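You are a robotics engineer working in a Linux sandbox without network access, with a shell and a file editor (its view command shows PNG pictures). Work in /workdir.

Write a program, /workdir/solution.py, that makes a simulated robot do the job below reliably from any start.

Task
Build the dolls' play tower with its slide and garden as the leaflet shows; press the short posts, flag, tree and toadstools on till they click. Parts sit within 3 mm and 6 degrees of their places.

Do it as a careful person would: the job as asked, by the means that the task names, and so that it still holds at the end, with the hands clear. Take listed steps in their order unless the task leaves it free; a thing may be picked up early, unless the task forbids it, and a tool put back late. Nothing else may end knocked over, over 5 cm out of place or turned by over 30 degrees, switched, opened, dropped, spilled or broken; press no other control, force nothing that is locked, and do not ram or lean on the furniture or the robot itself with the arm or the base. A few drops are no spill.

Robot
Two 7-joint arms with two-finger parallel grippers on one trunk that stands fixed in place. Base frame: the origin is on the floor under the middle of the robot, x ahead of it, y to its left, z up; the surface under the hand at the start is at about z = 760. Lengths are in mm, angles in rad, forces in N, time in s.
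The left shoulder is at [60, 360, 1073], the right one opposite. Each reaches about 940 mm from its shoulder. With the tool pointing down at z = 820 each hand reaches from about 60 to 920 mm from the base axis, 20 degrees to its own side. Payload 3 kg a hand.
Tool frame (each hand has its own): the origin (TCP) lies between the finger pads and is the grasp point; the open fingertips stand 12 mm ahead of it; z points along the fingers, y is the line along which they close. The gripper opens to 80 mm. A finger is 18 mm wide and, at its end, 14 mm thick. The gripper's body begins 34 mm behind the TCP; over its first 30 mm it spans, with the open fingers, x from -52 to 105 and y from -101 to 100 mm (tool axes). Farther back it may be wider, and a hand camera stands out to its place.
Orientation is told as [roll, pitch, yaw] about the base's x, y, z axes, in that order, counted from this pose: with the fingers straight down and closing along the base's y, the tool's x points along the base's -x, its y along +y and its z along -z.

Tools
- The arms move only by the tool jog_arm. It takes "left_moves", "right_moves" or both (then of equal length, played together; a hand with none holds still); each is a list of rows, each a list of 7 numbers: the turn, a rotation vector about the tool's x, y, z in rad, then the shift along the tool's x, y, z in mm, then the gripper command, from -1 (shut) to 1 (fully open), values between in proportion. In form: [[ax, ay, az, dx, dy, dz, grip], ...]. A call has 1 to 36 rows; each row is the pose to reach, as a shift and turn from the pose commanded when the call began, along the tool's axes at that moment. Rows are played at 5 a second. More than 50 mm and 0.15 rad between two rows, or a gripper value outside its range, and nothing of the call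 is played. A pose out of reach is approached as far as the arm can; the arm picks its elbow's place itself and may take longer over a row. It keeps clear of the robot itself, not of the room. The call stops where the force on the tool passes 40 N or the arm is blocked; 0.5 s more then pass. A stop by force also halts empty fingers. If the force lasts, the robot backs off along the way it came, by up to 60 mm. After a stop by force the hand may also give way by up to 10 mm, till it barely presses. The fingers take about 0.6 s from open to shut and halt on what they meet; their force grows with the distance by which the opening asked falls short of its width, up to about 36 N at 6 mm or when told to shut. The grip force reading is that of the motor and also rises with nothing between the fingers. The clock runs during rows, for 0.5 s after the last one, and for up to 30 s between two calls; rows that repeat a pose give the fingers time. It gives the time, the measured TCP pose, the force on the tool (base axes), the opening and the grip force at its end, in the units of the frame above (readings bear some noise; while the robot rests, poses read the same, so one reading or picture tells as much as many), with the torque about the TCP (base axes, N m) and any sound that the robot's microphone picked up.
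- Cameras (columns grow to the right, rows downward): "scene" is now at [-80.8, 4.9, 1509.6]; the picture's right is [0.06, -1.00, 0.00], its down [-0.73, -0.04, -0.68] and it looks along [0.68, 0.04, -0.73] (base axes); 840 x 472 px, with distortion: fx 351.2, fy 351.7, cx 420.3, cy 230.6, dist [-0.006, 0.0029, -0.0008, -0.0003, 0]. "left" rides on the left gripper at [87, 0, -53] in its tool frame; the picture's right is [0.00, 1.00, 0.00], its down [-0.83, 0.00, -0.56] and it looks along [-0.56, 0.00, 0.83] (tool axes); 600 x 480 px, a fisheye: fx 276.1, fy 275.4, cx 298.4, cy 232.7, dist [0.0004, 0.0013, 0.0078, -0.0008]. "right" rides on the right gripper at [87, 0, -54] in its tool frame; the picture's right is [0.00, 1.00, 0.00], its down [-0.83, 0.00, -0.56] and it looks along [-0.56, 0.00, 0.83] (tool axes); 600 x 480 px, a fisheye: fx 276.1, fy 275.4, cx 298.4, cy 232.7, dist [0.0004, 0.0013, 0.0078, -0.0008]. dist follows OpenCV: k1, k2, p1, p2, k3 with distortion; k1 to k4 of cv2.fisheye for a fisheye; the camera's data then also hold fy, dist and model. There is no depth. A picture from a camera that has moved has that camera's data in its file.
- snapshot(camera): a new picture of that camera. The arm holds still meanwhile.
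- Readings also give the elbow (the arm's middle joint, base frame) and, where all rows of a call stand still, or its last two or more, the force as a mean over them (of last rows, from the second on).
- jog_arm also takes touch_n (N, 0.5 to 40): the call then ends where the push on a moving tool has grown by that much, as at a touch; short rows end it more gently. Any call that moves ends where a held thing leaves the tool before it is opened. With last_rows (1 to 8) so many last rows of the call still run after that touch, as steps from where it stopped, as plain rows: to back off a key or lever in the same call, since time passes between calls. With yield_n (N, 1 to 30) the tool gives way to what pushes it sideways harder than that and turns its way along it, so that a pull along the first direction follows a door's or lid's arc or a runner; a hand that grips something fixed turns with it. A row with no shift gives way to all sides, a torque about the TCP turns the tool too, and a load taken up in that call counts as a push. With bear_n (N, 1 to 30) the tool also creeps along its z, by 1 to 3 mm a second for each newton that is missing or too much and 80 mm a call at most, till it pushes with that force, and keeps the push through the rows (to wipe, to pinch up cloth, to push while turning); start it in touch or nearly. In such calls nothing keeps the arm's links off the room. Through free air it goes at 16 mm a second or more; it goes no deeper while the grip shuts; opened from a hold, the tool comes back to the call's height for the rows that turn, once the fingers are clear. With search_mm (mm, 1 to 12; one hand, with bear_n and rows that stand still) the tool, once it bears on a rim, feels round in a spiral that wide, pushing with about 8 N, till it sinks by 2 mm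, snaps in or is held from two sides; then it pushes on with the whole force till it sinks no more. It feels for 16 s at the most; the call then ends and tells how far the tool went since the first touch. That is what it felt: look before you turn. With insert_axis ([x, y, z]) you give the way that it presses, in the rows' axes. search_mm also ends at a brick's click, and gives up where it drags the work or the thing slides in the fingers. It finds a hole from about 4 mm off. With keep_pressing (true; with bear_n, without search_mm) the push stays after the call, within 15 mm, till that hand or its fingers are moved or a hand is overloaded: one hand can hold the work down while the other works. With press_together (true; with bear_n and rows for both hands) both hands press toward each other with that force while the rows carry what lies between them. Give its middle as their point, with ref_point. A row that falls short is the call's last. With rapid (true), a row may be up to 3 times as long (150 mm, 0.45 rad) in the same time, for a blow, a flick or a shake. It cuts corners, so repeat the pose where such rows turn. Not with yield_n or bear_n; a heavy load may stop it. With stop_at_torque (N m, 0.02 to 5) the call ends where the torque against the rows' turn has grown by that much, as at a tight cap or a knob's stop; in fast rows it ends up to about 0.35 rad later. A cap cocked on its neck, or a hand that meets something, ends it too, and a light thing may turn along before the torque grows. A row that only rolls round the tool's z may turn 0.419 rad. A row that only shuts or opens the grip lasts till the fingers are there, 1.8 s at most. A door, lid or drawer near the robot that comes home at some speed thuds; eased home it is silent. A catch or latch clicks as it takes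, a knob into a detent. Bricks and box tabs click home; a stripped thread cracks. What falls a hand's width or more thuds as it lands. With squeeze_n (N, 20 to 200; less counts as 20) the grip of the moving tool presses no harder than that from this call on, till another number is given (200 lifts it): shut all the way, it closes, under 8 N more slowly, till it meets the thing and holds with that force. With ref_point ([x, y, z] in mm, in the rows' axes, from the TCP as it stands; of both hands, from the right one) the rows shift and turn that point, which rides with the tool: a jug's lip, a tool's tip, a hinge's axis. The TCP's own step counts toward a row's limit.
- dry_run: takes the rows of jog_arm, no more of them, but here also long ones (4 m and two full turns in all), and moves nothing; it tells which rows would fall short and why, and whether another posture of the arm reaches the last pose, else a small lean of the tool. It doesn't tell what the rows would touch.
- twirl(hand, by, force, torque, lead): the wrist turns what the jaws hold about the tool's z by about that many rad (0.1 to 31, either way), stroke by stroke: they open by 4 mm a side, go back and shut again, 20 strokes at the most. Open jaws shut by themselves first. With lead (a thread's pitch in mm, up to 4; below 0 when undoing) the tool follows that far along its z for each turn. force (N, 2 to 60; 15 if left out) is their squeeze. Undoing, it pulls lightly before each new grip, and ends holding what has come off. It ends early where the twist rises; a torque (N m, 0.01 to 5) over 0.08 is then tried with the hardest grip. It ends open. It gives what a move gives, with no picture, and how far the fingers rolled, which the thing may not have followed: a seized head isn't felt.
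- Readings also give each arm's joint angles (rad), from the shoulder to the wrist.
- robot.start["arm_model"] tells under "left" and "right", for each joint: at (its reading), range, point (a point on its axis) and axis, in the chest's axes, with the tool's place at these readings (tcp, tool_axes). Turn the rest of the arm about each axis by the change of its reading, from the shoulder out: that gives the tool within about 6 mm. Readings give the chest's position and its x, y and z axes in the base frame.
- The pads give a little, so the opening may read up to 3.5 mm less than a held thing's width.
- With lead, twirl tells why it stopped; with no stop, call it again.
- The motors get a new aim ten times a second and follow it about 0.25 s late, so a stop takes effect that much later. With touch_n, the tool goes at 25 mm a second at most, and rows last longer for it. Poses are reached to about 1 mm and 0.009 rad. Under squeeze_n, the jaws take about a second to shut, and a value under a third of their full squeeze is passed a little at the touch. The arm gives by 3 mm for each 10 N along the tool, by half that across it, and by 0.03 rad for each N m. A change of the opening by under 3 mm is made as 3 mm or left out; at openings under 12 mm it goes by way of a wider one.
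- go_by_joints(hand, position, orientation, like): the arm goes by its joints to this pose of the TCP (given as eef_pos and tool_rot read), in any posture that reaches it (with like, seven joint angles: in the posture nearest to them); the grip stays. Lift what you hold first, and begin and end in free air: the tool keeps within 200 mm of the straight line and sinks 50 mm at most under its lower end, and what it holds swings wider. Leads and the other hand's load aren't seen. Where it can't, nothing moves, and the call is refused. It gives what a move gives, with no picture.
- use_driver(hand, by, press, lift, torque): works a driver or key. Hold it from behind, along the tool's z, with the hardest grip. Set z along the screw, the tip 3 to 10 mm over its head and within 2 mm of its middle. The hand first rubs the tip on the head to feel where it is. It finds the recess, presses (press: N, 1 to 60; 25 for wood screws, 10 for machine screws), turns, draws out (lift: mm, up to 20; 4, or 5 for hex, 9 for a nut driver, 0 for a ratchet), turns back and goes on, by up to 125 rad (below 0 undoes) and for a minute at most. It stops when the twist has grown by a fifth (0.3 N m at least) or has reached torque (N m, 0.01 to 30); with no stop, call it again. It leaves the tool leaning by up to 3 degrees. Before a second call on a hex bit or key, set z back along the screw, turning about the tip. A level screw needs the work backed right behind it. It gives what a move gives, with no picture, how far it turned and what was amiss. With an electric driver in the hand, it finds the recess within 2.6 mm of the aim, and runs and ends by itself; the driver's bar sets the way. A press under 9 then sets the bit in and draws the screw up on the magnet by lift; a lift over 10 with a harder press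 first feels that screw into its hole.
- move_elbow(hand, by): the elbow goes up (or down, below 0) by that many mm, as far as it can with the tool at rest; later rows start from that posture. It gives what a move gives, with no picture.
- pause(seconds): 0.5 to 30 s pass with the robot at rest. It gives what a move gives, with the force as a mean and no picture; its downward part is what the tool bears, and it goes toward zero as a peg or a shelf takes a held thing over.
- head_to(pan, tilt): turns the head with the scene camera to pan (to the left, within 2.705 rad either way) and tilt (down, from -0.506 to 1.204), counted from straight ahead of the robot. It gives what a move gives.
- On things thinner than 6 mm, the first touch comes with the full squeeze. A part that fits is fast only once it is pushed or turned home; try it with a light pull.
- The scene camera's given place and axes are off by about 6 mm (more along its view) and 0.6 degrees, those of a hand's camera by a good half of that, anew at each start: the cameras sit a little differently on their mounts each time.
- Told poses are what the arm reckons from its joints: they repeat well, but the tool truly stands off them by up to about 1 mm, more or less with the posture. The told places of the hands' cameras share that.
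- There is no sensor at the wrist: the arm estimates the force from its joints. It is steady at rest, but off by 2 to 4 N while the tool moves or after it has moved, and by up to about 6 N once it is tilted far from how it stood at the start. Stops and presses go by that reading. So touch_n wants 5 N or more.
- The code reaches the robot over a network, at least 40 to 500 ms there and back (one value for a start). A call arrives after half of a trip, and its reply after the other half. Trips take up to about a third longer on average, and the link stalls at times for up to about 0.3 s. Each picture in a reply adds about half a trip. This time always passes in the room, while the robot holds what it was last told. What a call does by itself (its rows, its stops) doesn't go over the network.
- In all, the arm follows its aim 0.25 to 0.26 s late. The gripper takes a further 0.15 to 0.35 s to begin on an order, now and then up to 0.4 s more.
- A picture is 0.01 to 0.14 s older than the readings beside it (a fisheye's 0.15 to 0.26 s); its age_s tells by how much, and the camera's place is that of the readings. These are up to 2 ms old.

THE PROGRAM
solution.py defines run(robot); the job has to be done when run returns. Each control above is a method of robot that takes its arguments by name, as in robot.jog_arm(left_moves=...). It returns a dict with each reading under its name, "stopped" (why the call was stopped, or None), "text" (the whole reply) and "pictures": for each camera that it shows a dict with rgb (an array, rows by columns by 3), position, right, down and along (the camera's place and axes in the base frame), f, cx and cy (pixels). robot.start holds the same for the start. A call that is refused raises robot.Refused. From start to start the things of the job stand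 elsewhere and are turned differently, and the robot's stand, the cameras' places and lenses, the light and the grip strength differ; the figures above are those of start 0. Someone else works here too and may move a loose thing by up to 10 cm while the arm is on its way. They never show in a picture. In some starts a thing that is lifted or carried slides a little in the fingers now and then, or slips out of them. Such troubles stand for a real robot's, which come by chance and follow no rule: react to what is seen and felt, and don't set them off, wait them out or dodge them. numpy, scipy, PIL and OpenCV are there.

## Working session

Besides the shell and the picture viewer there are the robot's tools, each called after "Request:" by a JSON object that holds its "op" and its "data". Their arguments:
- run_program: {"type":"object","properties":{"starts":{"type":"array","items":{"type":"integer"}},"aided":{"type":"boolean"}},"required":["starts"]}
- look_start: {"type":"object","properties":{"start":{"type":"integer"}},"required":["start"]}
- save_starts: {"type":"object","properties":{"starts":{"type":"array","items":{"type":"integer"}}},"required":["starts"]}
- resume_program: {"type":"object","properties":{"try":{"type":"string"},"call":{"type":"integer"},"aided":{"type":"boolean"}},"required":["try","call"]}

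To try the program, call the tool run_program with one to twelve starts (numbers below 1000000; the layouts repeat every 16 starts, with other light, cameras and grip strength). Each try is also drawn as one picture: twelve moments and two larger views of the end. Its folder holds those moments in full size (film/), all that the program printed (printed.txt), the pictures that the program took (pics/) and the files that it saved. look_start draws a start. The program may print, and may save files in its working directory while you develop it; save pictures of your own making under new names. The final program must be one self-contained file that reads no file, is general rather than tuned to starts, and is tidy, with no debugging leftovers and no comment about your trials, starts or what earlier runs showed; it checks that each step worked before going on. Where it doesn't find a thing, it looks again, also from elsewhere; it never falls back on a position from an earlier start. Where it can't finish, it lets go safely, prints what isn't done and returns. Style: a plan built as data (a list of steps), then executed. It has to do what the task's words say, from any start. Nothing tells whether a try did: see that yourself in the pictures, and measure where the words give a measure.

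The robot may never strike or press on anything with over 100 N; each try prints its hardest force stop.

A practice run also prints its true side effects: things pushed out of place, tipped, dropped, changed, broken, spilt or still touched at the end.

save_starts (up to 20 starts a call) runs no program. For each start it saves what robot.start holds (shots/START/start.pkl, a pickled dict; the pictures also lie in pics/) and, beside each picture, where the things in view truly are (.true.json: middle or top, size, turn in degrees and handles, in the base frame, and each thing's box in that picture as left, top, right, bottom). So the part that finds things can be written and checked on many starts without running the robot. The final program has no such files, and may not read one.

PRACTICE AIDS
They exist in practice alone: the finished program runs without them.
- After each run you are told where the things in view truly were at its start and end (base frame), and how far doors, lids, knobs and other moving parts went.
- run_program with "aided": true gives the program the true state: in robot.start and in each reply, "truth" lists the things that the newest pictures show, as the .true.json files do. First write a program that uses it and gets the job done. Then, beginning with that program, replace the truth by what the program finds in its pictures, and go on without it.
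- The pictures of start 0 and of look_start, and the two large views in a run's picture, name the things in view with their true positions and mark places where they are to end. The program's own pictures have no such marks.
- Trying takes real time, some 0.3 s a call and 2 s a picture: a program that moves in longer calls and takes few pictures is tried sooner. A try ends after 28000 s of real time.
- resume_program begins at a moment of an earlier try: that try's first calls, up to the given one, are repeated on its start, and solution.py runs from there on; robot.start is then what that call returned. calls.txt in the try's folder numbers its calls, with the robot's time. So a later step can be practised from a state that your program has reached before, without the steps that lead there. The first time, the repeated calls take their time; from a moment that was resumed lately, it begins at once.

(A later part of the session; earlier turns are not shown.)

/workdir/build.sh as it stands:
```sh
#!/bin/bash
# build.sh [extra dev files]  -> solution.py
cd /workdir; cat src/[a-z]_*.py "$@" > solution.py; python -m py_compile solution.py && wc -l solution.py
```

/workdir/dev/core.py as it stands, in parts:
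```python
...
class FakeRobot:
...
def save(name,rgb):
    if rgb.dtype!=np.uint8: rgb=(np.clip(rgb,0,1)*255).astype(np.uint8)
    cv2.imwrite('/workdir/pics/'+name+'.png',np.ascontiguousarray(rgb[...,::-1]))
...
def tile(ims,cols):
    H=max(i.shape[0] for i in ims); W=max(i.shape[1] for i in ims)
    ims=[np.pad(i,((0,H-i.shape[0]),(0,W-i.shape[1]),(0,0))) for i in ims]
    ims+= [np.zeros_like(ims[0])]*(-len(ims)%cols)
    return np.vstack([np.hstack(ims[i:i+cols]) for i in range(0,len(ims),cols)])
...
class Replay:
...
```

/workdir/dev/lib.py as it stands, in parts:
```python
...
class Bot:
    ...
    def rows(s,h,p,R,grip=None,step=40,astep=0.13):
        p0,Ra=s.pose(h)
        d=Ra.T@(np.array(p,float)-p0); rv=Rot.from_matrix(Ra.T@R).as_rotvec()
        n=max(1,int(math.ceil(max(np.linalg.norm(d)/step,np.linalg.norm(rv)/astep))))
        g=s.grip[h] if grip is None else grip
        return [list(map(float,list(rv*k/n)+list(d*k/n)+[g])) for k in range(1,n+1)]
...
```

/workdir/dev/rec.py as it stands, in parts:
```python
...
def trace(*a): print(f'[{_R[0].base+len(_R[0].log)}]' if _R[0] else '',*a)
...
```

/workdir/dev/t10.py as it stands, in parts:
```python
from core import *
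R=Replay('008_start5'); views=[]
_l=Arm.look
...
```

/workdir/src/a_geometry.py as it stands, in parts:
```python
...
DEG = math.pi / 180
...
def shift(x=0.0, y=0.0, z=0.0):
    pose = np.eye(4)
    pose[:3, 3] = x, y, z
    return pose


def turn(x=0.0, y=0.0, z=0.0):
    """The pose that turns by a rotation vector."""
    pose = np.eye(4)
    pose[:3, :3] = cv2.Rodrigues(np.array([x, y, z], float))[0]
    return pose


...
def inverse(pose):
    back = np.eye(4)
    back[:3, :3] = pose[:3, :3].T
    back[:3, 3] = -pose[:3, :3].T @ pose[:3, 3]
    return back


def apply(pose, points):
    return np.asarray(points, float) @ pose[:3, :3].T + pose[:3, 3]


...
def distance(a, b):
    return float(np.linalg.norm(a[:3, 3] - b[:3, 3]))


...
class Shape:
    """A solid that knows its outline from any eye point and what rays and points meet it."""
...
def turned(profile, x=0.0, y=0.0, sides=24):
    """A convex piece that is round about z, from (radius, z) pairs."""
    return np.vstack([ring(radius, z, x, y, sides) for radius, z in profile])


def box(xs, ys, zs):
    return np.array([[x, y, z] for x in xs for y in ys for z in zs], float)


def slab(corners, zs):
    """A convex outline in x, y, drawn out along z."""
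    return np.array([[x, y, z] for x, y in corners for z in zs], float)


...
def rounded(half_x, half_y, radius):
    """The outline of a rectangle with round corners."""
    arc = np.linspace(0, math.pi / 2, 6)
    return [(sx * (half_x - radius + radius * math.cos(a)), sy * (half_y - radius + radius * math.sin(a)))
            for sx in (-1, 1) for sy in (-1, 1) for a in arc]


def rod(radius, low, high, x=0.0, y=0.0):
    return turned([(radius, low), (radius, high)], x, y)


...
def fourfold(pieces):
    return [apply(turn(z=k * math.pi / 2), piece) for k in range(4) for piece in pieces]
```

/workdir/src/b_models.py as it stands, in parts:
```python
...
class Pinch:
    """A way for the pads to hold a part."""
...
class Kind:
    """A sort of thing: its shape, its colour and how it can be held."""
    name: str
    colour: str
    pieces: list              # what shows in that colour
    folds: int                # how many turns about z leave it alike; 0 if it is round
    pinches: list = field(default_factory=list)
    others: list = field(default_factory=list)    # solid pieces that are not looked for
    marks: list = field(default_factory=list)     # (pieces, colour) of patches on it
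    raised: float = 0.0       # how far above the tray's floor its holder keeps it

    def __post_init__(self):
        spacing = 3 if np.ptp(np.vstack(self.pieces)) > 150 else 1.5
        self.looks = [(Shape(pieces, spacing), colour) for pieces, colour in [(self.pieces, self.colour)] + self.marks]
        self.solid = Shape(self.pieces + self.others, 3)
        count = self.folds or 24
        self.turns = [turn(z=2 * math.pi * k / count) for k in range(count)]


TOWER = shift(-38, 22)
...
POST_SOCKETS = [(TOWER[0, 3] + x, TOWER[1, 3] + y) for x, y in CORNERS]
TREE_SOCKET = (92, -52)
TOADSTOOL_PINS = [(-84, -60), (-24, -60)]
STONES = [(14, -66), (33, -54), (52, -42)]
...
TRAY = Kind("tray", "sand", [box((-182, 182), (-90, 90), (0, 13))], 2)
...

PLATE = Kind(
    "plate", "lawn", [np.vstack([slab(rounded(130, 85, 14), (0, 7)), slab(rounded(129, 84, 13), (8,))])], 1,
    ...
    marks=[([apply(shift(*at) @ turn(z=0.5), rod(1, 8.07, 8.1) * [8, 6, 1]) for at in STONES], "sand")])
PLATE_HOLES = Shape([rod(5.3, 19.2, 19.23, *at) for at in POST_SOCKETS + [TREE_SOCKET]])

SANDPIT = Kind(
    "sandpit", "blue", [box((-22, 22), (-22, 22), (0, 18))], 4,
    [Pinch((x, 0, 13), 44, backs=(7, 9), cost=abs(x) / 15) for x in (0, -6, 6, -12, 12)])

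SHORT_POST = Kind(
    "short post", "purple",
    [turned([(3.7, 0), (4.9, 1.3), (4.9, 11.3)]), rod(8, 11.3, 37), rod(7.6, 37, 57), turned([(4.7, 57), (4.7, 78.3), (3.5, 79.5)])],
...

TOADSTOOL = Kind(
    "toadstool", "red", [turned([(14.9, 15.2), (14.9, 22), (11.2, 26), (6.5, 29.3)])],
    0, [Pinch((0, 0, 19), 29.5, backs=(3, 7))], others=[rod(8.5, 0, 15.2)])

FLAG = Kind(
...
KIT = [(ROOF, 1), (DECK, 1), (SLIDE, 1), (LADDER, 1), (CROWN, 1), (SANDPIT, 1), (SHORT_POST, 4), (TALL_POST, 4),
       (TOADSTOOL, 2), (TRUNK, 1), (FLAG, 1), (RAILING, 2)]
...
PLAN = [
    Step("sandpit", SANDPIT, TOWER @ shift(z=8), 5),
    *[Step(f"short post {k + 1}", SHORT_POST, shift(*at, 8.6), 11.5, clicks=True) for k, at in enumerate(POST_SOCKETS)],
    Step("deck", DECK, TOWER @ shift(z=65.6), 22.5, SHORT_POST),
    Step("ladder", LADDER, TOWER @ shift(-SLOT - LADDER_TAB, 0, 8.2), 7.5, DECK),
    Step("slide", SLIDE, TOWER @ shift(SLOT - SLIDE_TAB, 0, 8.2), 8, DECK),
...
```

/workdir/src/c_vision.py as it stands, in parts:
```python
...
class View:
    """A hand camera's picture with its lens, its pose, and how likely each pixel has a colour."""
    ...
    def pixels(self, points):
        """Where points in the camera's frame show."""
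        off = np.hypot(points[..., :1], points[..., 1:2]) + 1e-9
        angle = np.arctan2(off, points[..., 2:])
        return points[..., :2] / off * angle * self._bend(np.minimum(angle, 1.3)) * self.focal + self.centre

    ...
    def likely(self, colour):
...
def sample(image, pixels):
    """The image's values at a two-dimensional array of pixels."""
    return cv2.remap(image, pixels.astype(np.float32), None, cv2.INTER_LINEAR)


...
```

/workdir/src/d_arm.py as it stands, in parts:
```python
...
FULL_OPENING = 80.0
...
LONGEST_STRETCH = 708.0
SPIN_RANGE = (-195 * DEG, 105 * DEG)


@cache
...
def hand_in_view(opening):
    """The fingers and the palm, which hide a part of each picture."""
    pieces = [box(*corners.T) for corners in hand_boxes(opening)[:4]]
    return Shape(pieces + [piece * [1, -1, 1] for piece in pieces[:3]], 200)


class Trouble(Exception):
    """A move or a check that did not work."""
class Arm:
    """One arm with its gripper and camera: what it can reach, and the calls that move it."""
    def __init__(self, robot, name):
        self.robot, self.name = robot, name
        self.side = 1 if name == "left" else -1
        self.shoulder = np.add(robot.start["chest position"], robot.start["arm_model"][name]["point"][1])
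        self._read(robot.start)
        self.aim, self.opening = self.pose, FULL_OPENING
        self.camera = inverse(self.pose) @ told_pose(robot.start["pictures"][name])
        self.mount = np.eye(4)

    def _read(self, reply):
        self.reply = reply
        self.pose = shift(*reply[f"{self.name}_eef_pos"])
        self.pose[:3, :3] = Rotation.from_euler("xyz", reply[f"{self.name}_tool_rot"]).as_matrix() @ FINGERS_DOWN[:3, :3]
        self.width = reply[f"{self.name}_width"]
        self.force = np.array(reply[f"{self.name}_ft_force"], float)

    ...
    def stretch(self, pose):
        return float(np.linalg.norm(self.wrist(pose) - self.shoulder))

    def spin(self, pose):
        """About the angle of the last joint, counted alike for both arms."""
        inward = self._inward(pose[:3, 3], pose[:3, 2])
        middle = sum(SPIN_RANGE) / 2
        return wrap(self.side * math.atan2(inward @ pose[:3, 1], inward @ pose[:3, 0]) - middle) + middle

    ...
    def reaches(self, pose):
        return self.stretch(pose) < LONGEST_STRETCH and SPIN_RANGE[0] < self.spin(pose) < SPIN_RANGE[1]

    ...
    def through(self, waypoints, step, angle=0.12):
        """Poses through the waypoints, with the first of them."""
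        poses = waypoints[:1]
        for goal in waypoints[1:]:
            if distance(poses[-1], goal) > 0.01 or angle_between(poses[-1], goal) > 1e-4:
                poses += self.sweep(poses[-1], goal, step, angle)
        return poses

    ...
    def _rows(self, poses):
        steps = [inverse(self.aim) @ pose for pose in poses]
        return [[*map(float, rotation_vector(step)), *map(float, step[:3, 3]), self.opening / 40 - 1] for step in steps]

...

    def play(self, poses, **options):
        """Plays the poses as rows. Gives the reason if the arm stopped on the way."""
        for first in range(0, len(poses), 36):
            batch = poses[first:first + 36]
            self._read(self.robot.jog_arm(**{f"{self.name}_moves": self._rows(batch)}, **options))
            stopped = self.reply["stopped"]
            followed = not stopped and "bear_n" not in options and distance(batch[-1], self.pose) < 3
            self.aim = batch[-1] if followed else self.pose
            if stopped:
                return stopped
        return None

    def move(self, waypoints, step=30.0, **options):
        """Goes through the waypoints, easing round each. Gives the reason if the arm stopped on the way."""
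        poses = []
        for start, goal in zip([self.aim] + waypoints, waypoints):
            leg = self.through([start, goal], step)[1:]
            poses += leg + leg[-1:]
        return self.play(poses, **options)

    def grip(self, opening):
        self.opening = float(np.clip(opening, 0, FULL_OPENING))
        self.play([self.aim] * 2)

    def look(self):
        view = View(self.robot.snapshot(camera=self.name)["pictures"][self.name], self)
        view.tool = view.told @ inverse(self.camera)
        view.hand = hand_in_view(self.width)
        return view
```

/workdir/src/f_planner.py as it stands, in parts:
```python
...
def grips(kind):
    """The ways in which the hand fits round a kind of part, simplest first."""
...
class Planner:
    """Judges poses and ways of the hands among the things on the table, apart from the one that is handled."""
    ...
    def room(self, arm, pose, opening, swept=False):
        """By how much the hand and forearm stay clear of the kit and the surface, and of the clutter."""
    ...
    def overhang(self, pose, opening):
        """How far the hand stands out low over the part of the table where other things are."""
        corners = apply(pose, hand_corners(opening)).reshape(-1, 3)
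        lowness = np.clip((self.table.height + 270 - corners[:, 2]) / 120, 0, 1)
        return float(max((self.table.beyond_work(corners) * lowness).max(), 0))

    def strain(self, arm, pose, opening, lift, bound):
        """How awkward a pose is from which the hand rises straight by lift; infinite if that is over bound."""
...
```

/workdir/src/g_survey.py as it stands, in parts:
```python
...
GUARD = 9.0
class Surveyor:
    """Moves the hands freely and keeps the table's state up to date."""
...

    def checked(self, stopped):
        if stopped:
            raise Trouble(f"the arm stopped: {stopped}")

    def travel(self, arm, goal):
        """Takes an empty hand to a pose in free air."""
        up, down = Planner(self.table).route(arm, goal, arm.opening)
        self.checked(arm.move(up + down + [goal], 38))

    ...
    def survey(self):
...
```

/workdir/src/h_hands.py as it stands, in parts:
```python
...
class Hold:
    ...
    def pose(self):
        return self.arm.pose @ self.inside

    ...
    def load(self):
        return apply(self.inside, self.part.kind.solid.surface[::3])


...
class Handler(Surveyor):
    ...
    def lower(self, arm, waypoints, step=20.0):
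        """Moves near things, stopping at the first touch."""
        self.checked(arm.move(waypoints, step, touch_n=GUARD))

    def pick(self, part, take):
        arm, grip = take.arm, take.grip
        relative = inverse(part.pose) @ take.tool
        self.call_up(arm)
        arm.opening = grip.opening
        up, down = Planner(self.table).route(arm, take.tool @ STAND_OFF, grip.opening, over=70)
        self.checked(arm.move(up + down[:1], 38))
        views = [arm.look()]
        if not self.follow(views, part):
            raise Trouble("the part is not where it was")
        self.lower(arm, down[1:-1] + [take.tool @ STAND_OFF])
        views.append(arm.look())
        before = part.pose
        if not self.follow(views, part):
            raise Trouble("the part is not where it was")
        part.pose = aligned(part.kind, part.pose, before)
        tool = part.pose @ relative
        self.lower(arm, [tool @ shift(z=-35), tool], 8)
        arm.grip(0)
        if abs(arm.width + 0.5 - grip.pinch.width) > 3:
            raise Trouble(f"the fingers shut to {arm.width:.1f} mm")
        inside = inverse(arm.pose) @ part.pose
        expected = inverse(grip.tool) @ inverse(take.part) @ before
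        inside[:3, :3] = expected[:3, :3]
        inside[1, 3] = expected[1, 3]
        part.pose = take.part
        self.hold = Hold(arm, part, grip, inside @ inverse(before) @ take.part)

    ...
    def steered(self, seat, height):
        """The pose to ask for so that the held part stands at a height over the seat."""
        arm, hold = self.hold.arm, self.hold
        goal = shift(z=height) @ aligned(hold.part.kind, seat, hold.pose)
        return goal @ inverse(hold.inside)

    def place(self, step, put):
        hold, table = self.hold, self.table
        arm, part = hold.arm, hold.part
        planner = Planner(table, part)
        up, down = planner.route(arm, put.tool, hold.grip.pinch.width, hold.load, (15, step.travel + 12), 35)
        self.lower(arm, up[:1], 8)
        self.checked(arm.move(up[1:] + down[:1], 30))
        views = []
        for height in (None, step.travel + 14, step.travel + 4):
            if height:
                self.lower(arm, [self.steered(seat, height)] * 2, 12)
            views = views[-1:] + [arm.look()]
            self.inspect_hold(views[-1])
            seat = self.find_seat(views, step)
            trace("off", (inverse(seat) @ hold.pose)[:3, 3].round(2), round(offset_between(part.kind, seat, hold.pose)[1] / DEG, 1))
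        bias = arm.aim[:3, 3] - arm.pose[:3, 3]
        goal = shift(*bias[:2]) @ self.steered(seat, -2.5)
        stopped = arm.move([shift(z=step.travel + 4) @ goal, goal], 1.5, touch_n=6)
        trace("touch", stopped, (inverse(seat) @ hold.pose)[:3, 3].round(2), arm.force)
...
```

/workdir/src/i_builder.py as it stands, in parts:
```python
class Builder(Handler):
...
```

View /workdir/pics/v.png

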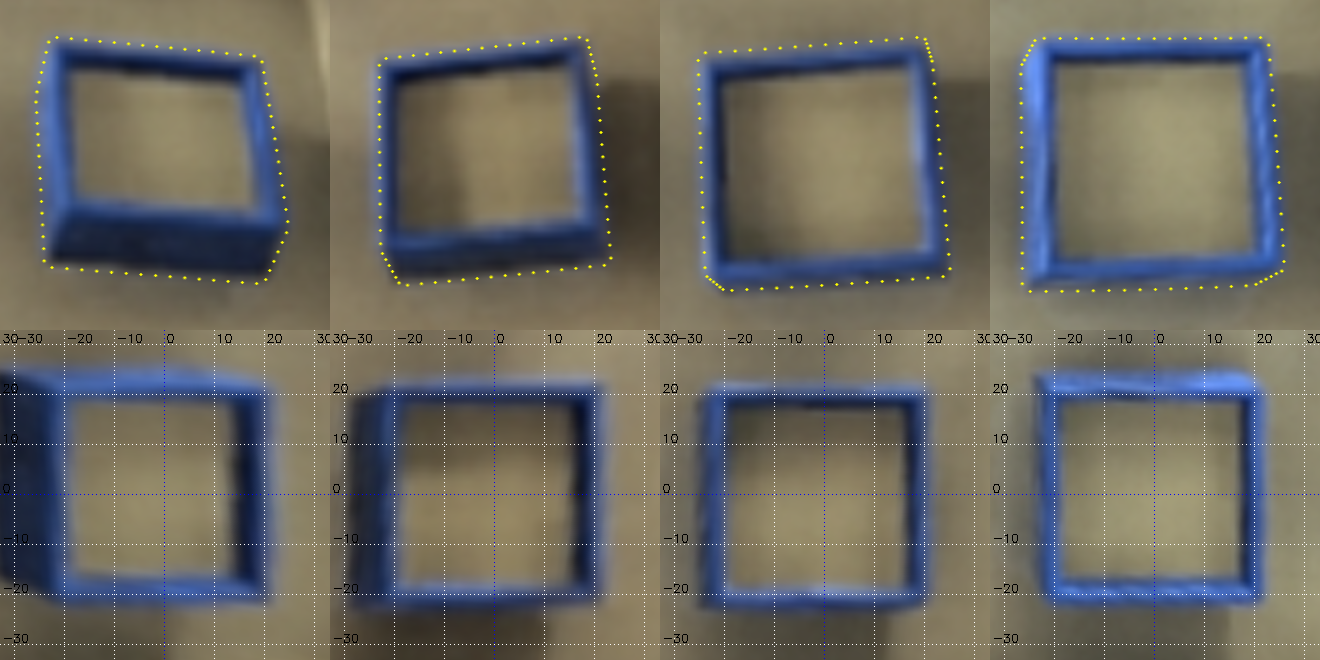

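```bash
cd /workdir && python - <<'EOF'
p='src/b_models.py'; s=open(p).read()
s=s.replace("""    others: list = field(default_factory=list)    # solid pieces that are not looked for
""","""    body: list = None         # the pieces of the solid, where they differ from those that show
""")
s=s.replace("Shape(self.pieces + self.others, 3)","Shape(self.body or self.pieces, 3)")
old=s[s.index("PLATE = Kind("):s.index("PLATE_HOLES")]
new='''LAWN = np.vstack([slab(rounded(130, 85, 14), (0, 7)), slab(rounded(129, 84, 13), (8,))])
PLATE = Kind(
    "plate", "lawn", [LAWN], 1,
    body=([LAWN] + [rod(9.5, 8, 20, *at) for at in POST_SOCKETS + [TREE_SOCKET]] + [rod(3.8, 8, 17.5, *at) for at in TOADSTOOL_PINS]
          + [apply(TOWER, wall) for wall in fourfold([box((23, 25.5), (-25.5, 25.5), (8, 13))])]),
    marks=[([apply(shift(*at) @ turn(z=0.5), rod(1, 8.07, 8.1) * [8, 6, 1]) for at in STONES], "sand")])
'''
s=s.replace(old,new)
s=s.replace("""    [Pinch((x, 0, 13), 44, backs=(7, 9), cost=abs(x) / 15) for x in (0, -6, 6, -12, 12)])
""","""    [Pinch((x, 0, 13), 44, backs=(7, 9), cost=abs(x) / 15) for x in (0, -6, 6, -12, 12)]
    + [Pinch((0, 20.5, 15.5), 3, yaws=(0, 180), backs=(9.7,), cost=1.5, cants=True)],
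    body=[box((-22, 22), (-22, 22), (0, 12))] + fourfold([box((19, 22), (-22, 22), (12, 18))]))
""")
s=s.replace("""TOADSTOOL = Kind(
    "toadstool", "red", [turned([(14.9, 15.2), (14.9, 22), (11.2, 26), (6.5, 29.3)])],
    0, [Pinch((0, 0, 19), 29.5, backs=(3, 7))], others=[rod(8.5, 0, 15.2)])
""","""CAP = turned([(14.9, 15.2), (14.9, 22), (11.2, 26), (6.5, 29.3)])
TOADSTOOL = Kind("toadstool", "red", [CAP], 0, [Pinch((0, 0, 19), 29.5, backs=(3, 7))], body=[CAP, rod(8.5, 0, 15.2)])
""")
open(p,'w').write(s)

p='src/d_arm.py'; s=open(p).read()
s=s.replace("self.aim, self.opening = self.pose, FULL_OPENING","self.opening = FULL_OPENING")
old=s[s.index("    def play(self"):]
new='''    def play(self, poses, **options):
        """Plays the poses as rows. Gives the reason if the arm stopped on the way."""
        for first in range(0, len(poses), 36):
            self._read(self.robot.jog_arm(**{f"{self.name}_moves": self._rows(poses[first:first + 36])}, **options))
            if self.reply["stopped"]:
                return self.reply["stopped"]
        return None

    def path(self, waypoints, step):
        """Rows through the waypoints, easing round each."""
        poses = []
        for start, goal in zip([self.pose] + waypoints, waypoints):
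            leg = self.through([start, goal], step)[1:]
            poses += leg + leg[-1:]
        return poses + waypoints[-1:]

    def move(self, waypoints, step):
        stopped = self.play(self.path(waypoints, step))
        if stopped:
            raise Trouble(f"the arm stopped: {stopped}")

    def feel(self, waypoints, step, force):
        """Goes through the waypoints till something resists twice in the same place. Tells whether it did."""
        poses = self.path(waypoints, step)
        while True:
            start = self.pose
            stopped = self.play(poses, touch_n=force)
            if not stopped:
                return False
            if TOUCHED not in stopped:
                raise Trouble(f"the arm stopped: {stopped}")
            trace("touched", round(distance(start, self.pose), 1), self.force)
            if distance(start, self.pose) < 1.0:
                return True
            nearest = min(range(len(poses)), key=lambda k: distance(poses[k], self.pose))
            poses = poses[nearest:]

    def grip(self, opening):
        self.opening = float(np.clip(opening, 0, FULL_OPENING))
        self.play([self.pose] * 2)

    def look(self):
        view = View(self.robot.snapshot(camera=self.name)["pictures"][self.name], self)
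        self.pose = view.tool = view.told @ inverse(self.camera)
        view.hand = hand_in_view(self.width)
        return view


'''
s=s.replace(old,new).replace("self.aim","self.pose")
s=s.replace("""SPIN_RANGE = (-195 * DEG, 105 * DEG)
""","""SPIN_RANGE = (-195 * DEG, 105 * DEG)
TOUCHED = "changed by as much as was asked"
""")
open(p,'w').write(s)
for p in ('src/f_planner.py','src/g_survey.py','src/h_hands.py'):
    s=open(p).read().replace("arm.aim","arm.pose")
    s=s.replace('''    def checked(self, stopped):
        if stopped:
            raise Trouble(f"the arm stopped: {stopped}")

''','')
    s=s.replace("self.checked(arm.move(up + down + [goal], 38))","arm.move(up + down + [goal], 38)")
    s=s.replace("self.checked(arm.move(up + down[:1], 38))","arm.move(up + down[:1], 38)")
    s=s.replace("self.checked(arm.move(up[1:] + down[:1], 30))","arm.move(up[1:] + down[:1], 30)")
    s=s.replace("""        self.checked(arm.move(waypoints, step, touch_n=GUARD))
""","""        if arm.feel(waypoints, step, GUARD):
            raise Trouble("the hand met something")
""")
    s=s.replace("""        bias = arm.pose[:3, 3] - arm.pose[:3, 3]
        goal = shift(*bias[:2]) @ self.steered(seat, -2.5)
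        stopped = arm.move([shift(z=step.travel + 4) @ goal, goal], 1.5, touch_n=6)
""","""        goal = self.steered(seat, -4)
        stopped = arm.feel([shift(z=step.travel + 5.5) @ goal, goal], 1.5, 6)
""")
    s=s.replace("[self.steered(seat, height)] * 2","[self.steered(seat, height)]")
    open(p,'w').write(s)
EOF
./build.sh dev/rec.py; cd dev; (python synth.py 0 5 > /tmp/s0.txt &  python synth.py 8 13 > /tmp/s1.txt; wait); cat /tmp/s0.txt /tmp/s1.txt | grep -E "start|sandpit|NONE"
```

```text
1576 solution.py
start 0 [542. 108.] -3
 sandpit      r c  5.7 tilt   0 g 1.5 | c 4.2 spin  -76 str 648 room  6.9, 22 ov 67 | c 0.0 spin  -40 str 593 room  7.1, 22 ov  5 0.8s
start 5 [630. -26.] 2
 sandpit      r c  6.8 tilt  24 g 2.3 | c 3.4 spin   78 str 689 room  2.0, 22 ov 78 | c 1.1 spin   28 str 647 room  1.2, 22 ov  5 0.4s
start 8 [697.  87.] 177
 sandpit      r c  6.4 tilt  24 g 2.3 | c 2.9 spin   96 str 624 room  2.0, 22 ov 78 | c 1.2 spin -135 str 644 room  1.2, 22 ov 26 0.8s
  ladder NONE 0.2s
start 13 [ 635. -103.] 162
 sandpit      r c  5.7 tilt   0 g 1.5 | c 4.2 spin  -95 str 600 room  6.3, 22 ov 67 | c 0.0 spin   40 str 574 room  7.1, 22 ov 20 0.4s
```

```bash
cd /workdir/dev && python - <<'EOF'
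from core import *
st=pickle.load(open('/workdir/shots/0/start.pkl','rb'))
for n in('left','right'): print(st['arm_model'][n]['range'])
R=FakeRobot(st); A={n:Arm(R,n) for n in('left','right')}
import glob
for f in ['008_start0','009_start0']:
  s,l=pickle.load(open(f'/workdir/runs/{f}/rec.pkl','rb'))
  for n,k,r in l[(0 if f[2]=='8' else 44):]:
    if n!='jog_arm': continue
    a=A['left' if 'left_moves' in k else 'right']; a._read(r)
    print(a.name[0],round(a.spin(a.pose)/DEG),round(math.degrees(r[a.name+'_joint angles'][6])),round(a.stretch(a.pose)),round(math.acos(-a.pose[2,2])/DEG),[v for kk,v in r.items() if 'allow' in kk],end=' | ')
EOF
```

```text
[[-2.86234, 2.86234], [-1.72788, 1.72788], [-2.86234, 2.86234], [0.10472, 3.03687], [-2.86234, 2.86234], [-0.57596, 3.12414], [-3.64774, 2.07694]]
[[-2.86234, 2.86234], [-1.72788, 1.72788], [-2.86234, 2.86234], [0.10472, 3.03687], [-2.86234, 2.86234], [-0.57596, 3.12414], [-3.64774, 2.07694]]
l 0 0 452 0 [[3.665, -2.094]] | r 0 0 452 0 [[2.094, -3.665]] | r 0 8 357 0 [[3.142, -4.712]] | l 0 1 398 0 [[3.665, -1.92]] | l 67 50 492 25 [[5.411, -1.222]] | l 0 -10 264 18 [[4.538, -2.967]] | l -88 -80 455 5 [[2.269, -3.491]] | l -163 -66 327 32 [[3.491, -3.665]] | l -171 -161 509 0 [[1.222, -5.585]] | l 0 0 431 0 [[3.491, -1.92]] | l 0 0 524 0 [[3.665, -2.094]] | l 0 1 663 0 [[3.84, -2.094]] | l 0 3 617 0 [[4.014, -2.094]] | l 0 2 355 0 [[4.712, -3.142]] | r 0 5 526 0 [[2.094, -4.189]] | r 69 59 619 25 [[1.222, -5.236]] | r 0 4 392 18 [[2.094, -4.363]] | r -88 -75 583 5 [[4.014, -2.618]] | r -165 -102 456 32 [[5.934, -1.745]] | r -171 -156 639 0 [[5.236, -1.047]] | r 0 1 492 0 [[2.094, -3.665]] | r 0 0 534 0 [[2.094, -3.665]] | r 0 1 677 0 [[2.269, -3.84]] | r 0 3 667 0 [[2.269, -4.014]] | r 0 2 667 0 [[2.269, -4.014]] | r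 86 62 598 40 [[1.047, -4.887]] | r 86 59 558 40 [[1.047, -5.76]] | 
```

```bash
cd /workdir && sed -i 's/SPIN_RANGE = (-195 \* DEG, 105 \* DEG)/SPIN_RANGE = (-203 * DEG, 116 * DEG)/' src/d_arm.py && sed -i 's/backs=(9.7,), cost=1.5, cants=True/backs=(9.7,), cost=1.0, cants=True/' src/b_models.py && ./build.sh dev/rec.py; cd dev; (python synth.py 0 1 2 3 4 5 6 7 > /tmp/s0.txt &  python synth.py 8 9 10 11 12 13 14 15 > /tmp/s1.txt; wait); cat /tmp/s0.txt /tmp/s1.txt | grep -E "sandpit|NONE"
```

```text
1576 solution.py
 sandpit      r c  5.2 tilt   0 g 1.0 | c 4.2 spin  -76 str 648 room  6.9, 22 ov 67 | c 0.0 spin  -40 str 593 room  7.1, 22 ov  5 0.9s
 sandpit      r c  5.4 tilt   0 g 1.0 | c 4.2 spin  -88 str 643 room  6.3, 22 ov 67 | c 0.2 spin  -77 str 644 room  7.1, 22 ov 35 0.4s
 sandpit      r c  5.7 tilt   0 g 1.0 | c 4.6 spin  -79 str 678 room  6.3, 22 ov 67 | c 0.1 spin   59 str 614 room  7.1, 22 ov 20 0.4s
 sandpit      r c  5.3 tilt   0 g 1.0 | c 4.2 spin  -87 str 651 room  6.3, 22 ov 67 | c 0.1 spin  -33 str 636 room  7.1, 22 ov 32 0.4s
 sandpit      r c  5.2 tilt   0 g 1.0 | c 4.2 spin  -89 str 641 room  6.3, 22 ov 67 | c 0.0 spin   31 str 608 room  7.1, 22 ov 10 0.4s
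 sandpit      r c  6.8 tilt  24 g 2.3 | c 3.4 spin   78 str 689 room  2.0, 22 ov 78 | c 1.1 spin   28 str 647 room  1.2, 22 ov  5 0.4s
 sandpit      r c  5.2 tilt   0 g 1.0 | c 4.2 spin  -81 str 646 room  6.3, 22 ov 67 | c 0.0 spin   39 str 650 room  7.1, 22 ov  8 0.4s
 sandpit      r c  5.2 tilt   0 g 1.0 | c 4.2 spin  -92 str 648 room  6.3, 22 ov 67 | c 0.0 spin   22 str 581 room  7.1, 22 ov 20 0.4s
 sandpit      r c  6.0 tilt  24 g 2.3 | c 2.5 spin   96 str 624 room  2.0, 22 ov 78 | c 1.2 spin -135 str 644 room  1.2, 22 ov 26 0.8s
  ladder NONE 0.2s
 sandpit      r c  6.2 tilt  24 g 2.3 | c 2.8 spin   83 str 673 room  2.0, 22 ov 78 | c 1.1 spin  -65 str 642 room  1.2, 22 ov 17 0.4s
 sandpit      r c  5.2 tilt   0 g 1.0 | c 4.2 spin  -79 str 644 room  7.7, 22 ov 67 | c 0.0 spin   38 str 620 room  7.1, 22 ov  5 0.4s
  railing 2 NONE 0.6s
 sandpit      r c  5.2 tilt   0 g 1.0 | c 4.2 spin  -86 str 635 room  7.7, 22 ov 67 | c 0.0 spin   42 str 437 room  7.1, 22 ov 20 0.5s
 sandpit      r c  6.0 tilt   0 g 1.0 | c 5.0 spin  -86 str 687 room  6.3, 22 ov 67 | c 0.0 spin  -48 str 563 room  7.1, 22 ov  5 0.4s
 sandpit      r c  5.2 tilt   0 g 1.0 | c 4.2 spin  -95 str 600 room  6.3, 22 ov 67 | c 0.0 spin   40 str 574 room  7.1, 22 ov 20 0.4s
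 sandpit      r c  6.1 tilt  24 g 2.3 | c 2.6 spin   87 str 664 room  2.0, 22 ov 78 | c 1.2 spin -138 str 614 room  1.2, 22 ov 11 0.4s
 sandpit      r c  5.2 tilt   0 g 1.0 | c 4.2 spin  -91 str 654 room  6.3, 22 ov 67 | c 0.0 spin   34 str 603 room  7.1, 22 ov 17 0.4s
```

Request:
{"op": "run_program", "data": {"starts": [0]}}

```text
start 0: the program ran to its end; ended at 147 s after 53 calls; force stops 0; side effects: none; picture: runs/010_start0/film.png
truly, at the start (base frame, mm): tower lawn plate middle [542.0, 108.0, 770.0], turned -3.0 degrees; toy sandpit middle [704.0, -189.0, 773.0], turned -91.0 degrees; tall post middle [550.0, 404.0, 808.0], turned -90.0 degrees; tall post middle [550.0, 360.0, 808.0], turned -90.0 degrees; tall post middle [550.0, 316.0, 808.0], turned -90.0 degrees; tall post middle [550.0, 272.0, 808.0], turned -90.0 degrees; tower deck middle [638.0, 368.0, 776.0], turned -90.0 degrees; slide chute middle [796.0, -147.0, 804.0], turned -91.0 degrees; toy ladder middle [707.0, -99.0, 804.0], turned 89.0 degrees; toy railing middle [638.0, 274.0, 787.0], turned 0.0 degrees; toy railing middle [776.0, 274.0, 787.0], turned 0.0 degrees; tower roof middle [776.0, 366.0, 794.0], turned -90.0 degrees; short post middle [505.0, 404.0, 804.0], turned -90.0 degrees; short post middle [505.0, 360.0, 804.0], turned -90.0 degrees; short post middle [505.0, 316.0, 804.0], turned -90.0 degrees; short post middle [505.0, 272.0, 804.0], turned -90.0 degrees
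truly, at the end (base frame, mm): tower lawn plate middle [542.0, 108.0, 770.0], turned -3.0 degrees; toy sandpit middle [700.0, -189.0, 773.0], turned -92.0 degrees; tall post middle [550.0, 404.0, 808.0], turned -90.0 degrees; tall post middle [550.0, 360.0, 808.0], turned -90.0 degrees; tall post middle [550.0, 316.0, 808.0], turned -90.0 degrees; tall post middle [550.0, 272.0, 808.0], turned -90.0 degrees; tower deck middle [638.0, 368.0, 776.0], turned -90.0 degrees; slide chute middle [795.0, -147.0, 804.0], turned -91.0 degrees; toy ladder middle [707.0, -99.0, 804.0], turned 89.0 degrees; toy railing middle [638.0, 274.0, 787.0], turned 0.0 degrees; toy railing middle [776.0, 274.0, 787.0], turned 0.0 degrees; tower roof middle [776.0, 366.0, 794.0], turned -90.0 degrees; short post middle [505.0, 404.0, 804.0], turned -90.0 degrees; short post middle [505.0, 360.0, 804.0], turned -90.0 degrees; short post middle [505.0, 316.0, 804.0], turned -90.0 degrees; short post middle [505.0, 272.0, 804.0], turned -90.0 degrees
left camera: off by [1.2 2.5 1.5] mm, 89% of the plate's outline fits
right camera: off by [ 2.4 -2.4 -1.4] mm, 91% of the plate's outline fits
[46] state sandpit
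[46] == sandpit right 13 (0, 20.5, 15.5)
Traceback (most recent call last):
  File "solution.py", line 1572, in run
    _run(r)
    ~~~~^^^
  File "solution.py", line 1524, in run
    builder.carry_out(step)
    ~~~~~~~~~~~~~~~~~^^^^^^
  File "solution.py", line 1559, in _saving
    trace('state',step.name); return _carry(self,step,*a)
                                     ~~~~~~^^^^^^^^^^^^^^
  File "solution.py", line 1517, in carry_out
    self.place(step, put)
    ~~~~~~~~~~^^^^^^^^^^^
  File "solution.py", line 1476, in place
    self.lower(arm, up[:1], 8)
    ~~~~~~~~~~^^^^^^^^^^^^^^^^
  File "solution.py", line 1392, in lower
    if arm.feel(waypoints, step, GUARD):
       ~~~~~~~~^^^^^^^^^^^^^^^^^^^^^^^^
  File "solution.py", line 835, in feel
    raise Trouble(f"the arm stopped: {stopped}")
<run_path>.Trouble: the arm stopped: stopped in row 3 (right hand): the held thing left the tool; the commanded pose is now the measured one

calls 53 real s 136 cpu s 26
```

```bash
cd /workdir/dev && cat >> core.py <<'EOF'
class _U(pickle.Unpickler):
    def persistent_load(s,p):
        K={k.name:k for k in [k for k,_ in KIT]+[TRAY,PLATE]}
        return {'kind':lambda n:K[n],'step':lambda n:[x for x in PLAN if x.name==n][0],'robot':lambda n:None,'cls':lambda n:globals()[n]}[p[0]](p[1])
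def state(folder,n,robot=None):
    b=Builder.__new__(Builder); b.__dict__.update(_U(open(glob.glob(f'/workdir/runs/{folder}*/state_{n}.pkl')[0],'rb')).load())
    for a in b.arms: a.robot=robot
    return b
def trace(*a): print(*a)
def tilt_of(g): return round(math.degrees(math.atan2(g.tool[2,0],-g.tool[2,2])))
EOF
cat > t11.py <<'EOF'
from core import *
b=state('010',46); T=b.table; p=[p for p in T.parts if p.kind is SANDPIT][0]; pl=Planner(T,p); a=b.arms[1]
rows=[]
for g in grips(SANDPIT):
    for k,al in enumerate(SANDPIT.turns):
        tool=p.pose@al@g.tool
        if not a.reaches(tool) or abs(tilt_of(g))>45: continue
        r=pl.room(a,tool,g.opening,True)
        if r[0]>-1.5: rows.append((round(g.cost+pl.strain(a,tool,g.opening,15,99),1),g.pinch.point,tilt_of(g),round(a.spin(tool)/DEG),tool[:3,2].round(2),np.round(r,1),round(pl.overhang(tool,g.opening))))
for r in sorted(rows,key=lambda r:r[0])[:22]: print(r)
print([r for r in rows if r[1][1]>0])
C=T.clutter; C=C[(C[:,1]<-230)&(C[:,0]<760)]
for z in range(776,1000,24):
    c=C[(C[:,2]>=z)&(C[:,2]<z+24)]
    if len(c): print(z,c.min(0)[:2],c.max(0)[:2],len(c))
EOF
python t11.py
```

```text
(100.5, (12, 0, 13), 40, 86, array([ 0.02,  0.64, -0.77]), array([ 10.8, -19. ]), 112)
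(inf, (0, 0, 13), -32, -89, array([ 0.02,  0.53, -0.85]), array([-1.1,  0. ]), 101)
(inf, (-12, 0, 13), -24, -86, array([ 0.02,  0.41, -0.91]), array([ -0.3, -24.4]), 108)
(inf, (12, 0, 13), 24, 94, array([ 0.02,  0.41, -0.91]), array([ -0.3, -24.4]), 78)
(inf, (12, 0, 13), 32, 90, array([ 0.02,  0.53, -0.85]), array([  3.1, -28. ]), 96)
(inf, (-6, 0, 13), -32, -90, array([ 0.02,  0.53, -0.85]), array([-1.1,  0. ]), 107)
(inf, (6, 0, 13), 32, 90, array([ 0.02,  0.53, -0.85]), array([ -0.1, -29.6]), 91)
(inf, (6, 0, 13), -32, -89, array([ 0.02,  0.53, -0.85]), array([-1.1,  0. ]), 95)
(inf, (6, 0, 13), 40, 86, array([ 0.02,  0.64, -0.77]), array([  3.4, -24.9]), 106)
(inf, (-12, 0, 13), -32, -90, array([ 0.02,  0.53, -0.85]), array([-1.1,  0. ]), 113)
(inf, (12, 0, 13), 32, 90, array([ 0.02,  0.53, -0.85]), array([  4.6, -26.1]), 97)
(inf, (12, 0, 13), -32, -88, array([ 0.02,  0.53, -0.85]), array([-1.1,  0. ]), 89)
(inf, (0, 0, 13), 40, 86, array([ 0.02,  0.64, -0.77]), array([ -0.6, -28.2]), 101)
(inf, (12, 0, 13), 40, 86, array([ 0.02,  0.64, -0.77]), array([  9.4, -20.7]), 111)
(inf, (6, 0, 13), 40, 86, array([ 0.02,  0.64, -0.77]), array([  4.9, -23.2]), 106)
[]
776 [ 490. -540.] [ 634. -276.] 197
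800 [ 562. -372.] [ 642. -276.] 197
824 [ 554. -372.] [ 650. -276.] 228
848 [ 554. -372.] [ 642. -276.] 204
872 [ 554. -364.] [ 634. -276.] 114
896 [ 554. -364.] [ 618. -276.] 54
920 [ 570. -292.] [ 610. -284.] 10
```

```bash
cd /workdir/dev && cat > t12.py <<'EOF'
from core import *
ims=[]
for f in ('008_start0','008_start5'):
    R=Replay(f); views=[]
    _l=Arm.look
    def look(self):
        v=_l(self); views.append(v); return v
    Arm.look=look
    S=Surveyor(R); S.survey(); T=S.table; Arm.look=_l
    g=np.stack(np.meshgrid(np.arange(1100,150,-2.),np.arange(700,-700,-2.),760.5,indexing='ij'),-1)[:,:,0]
    st=[];w=0;n=0
    for v in views:
        px=v.pixels(apply(inverse(v.pose),g)); sh=sample(v.open_part,px)>.9
        c=sample(v.rgb,px); c[~sh]=np.nan; st.append(c); w=w+sh*sample(v.likely('white'),px); n=n+sh
    m=np.nan_to_num(np.nanmedian(st,0)); b=np.repeat((w/(n+.5))[...,None],3,2)
    for x in range(200,1100,100): m[(1100-x)//2,::6]=(1,0,0)
    ims+=[m,b]
save('v',tile(ims,2))
EOF
python t12.py 2>&1 | grep -v -i warn
```

```text
  m=np.nan_to_num(np.nanmedian(st,0)); b=np.repeat((w/(n+.5))[...,None],3,2)
left camera: off by [0.9 2.3 1.2] mm, 90% of the plate's outline fits
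right camera: off by [ 2.5 -2.6 -1.4] mm, 91% of the plate's outline fits
left camera: off by [-2.  -0.9 -2.2] mm, 87% of the plate's outline fits
right camera: off by [-1.7  1.1 -0.6] mm, 94% of the plate's outline fits
```

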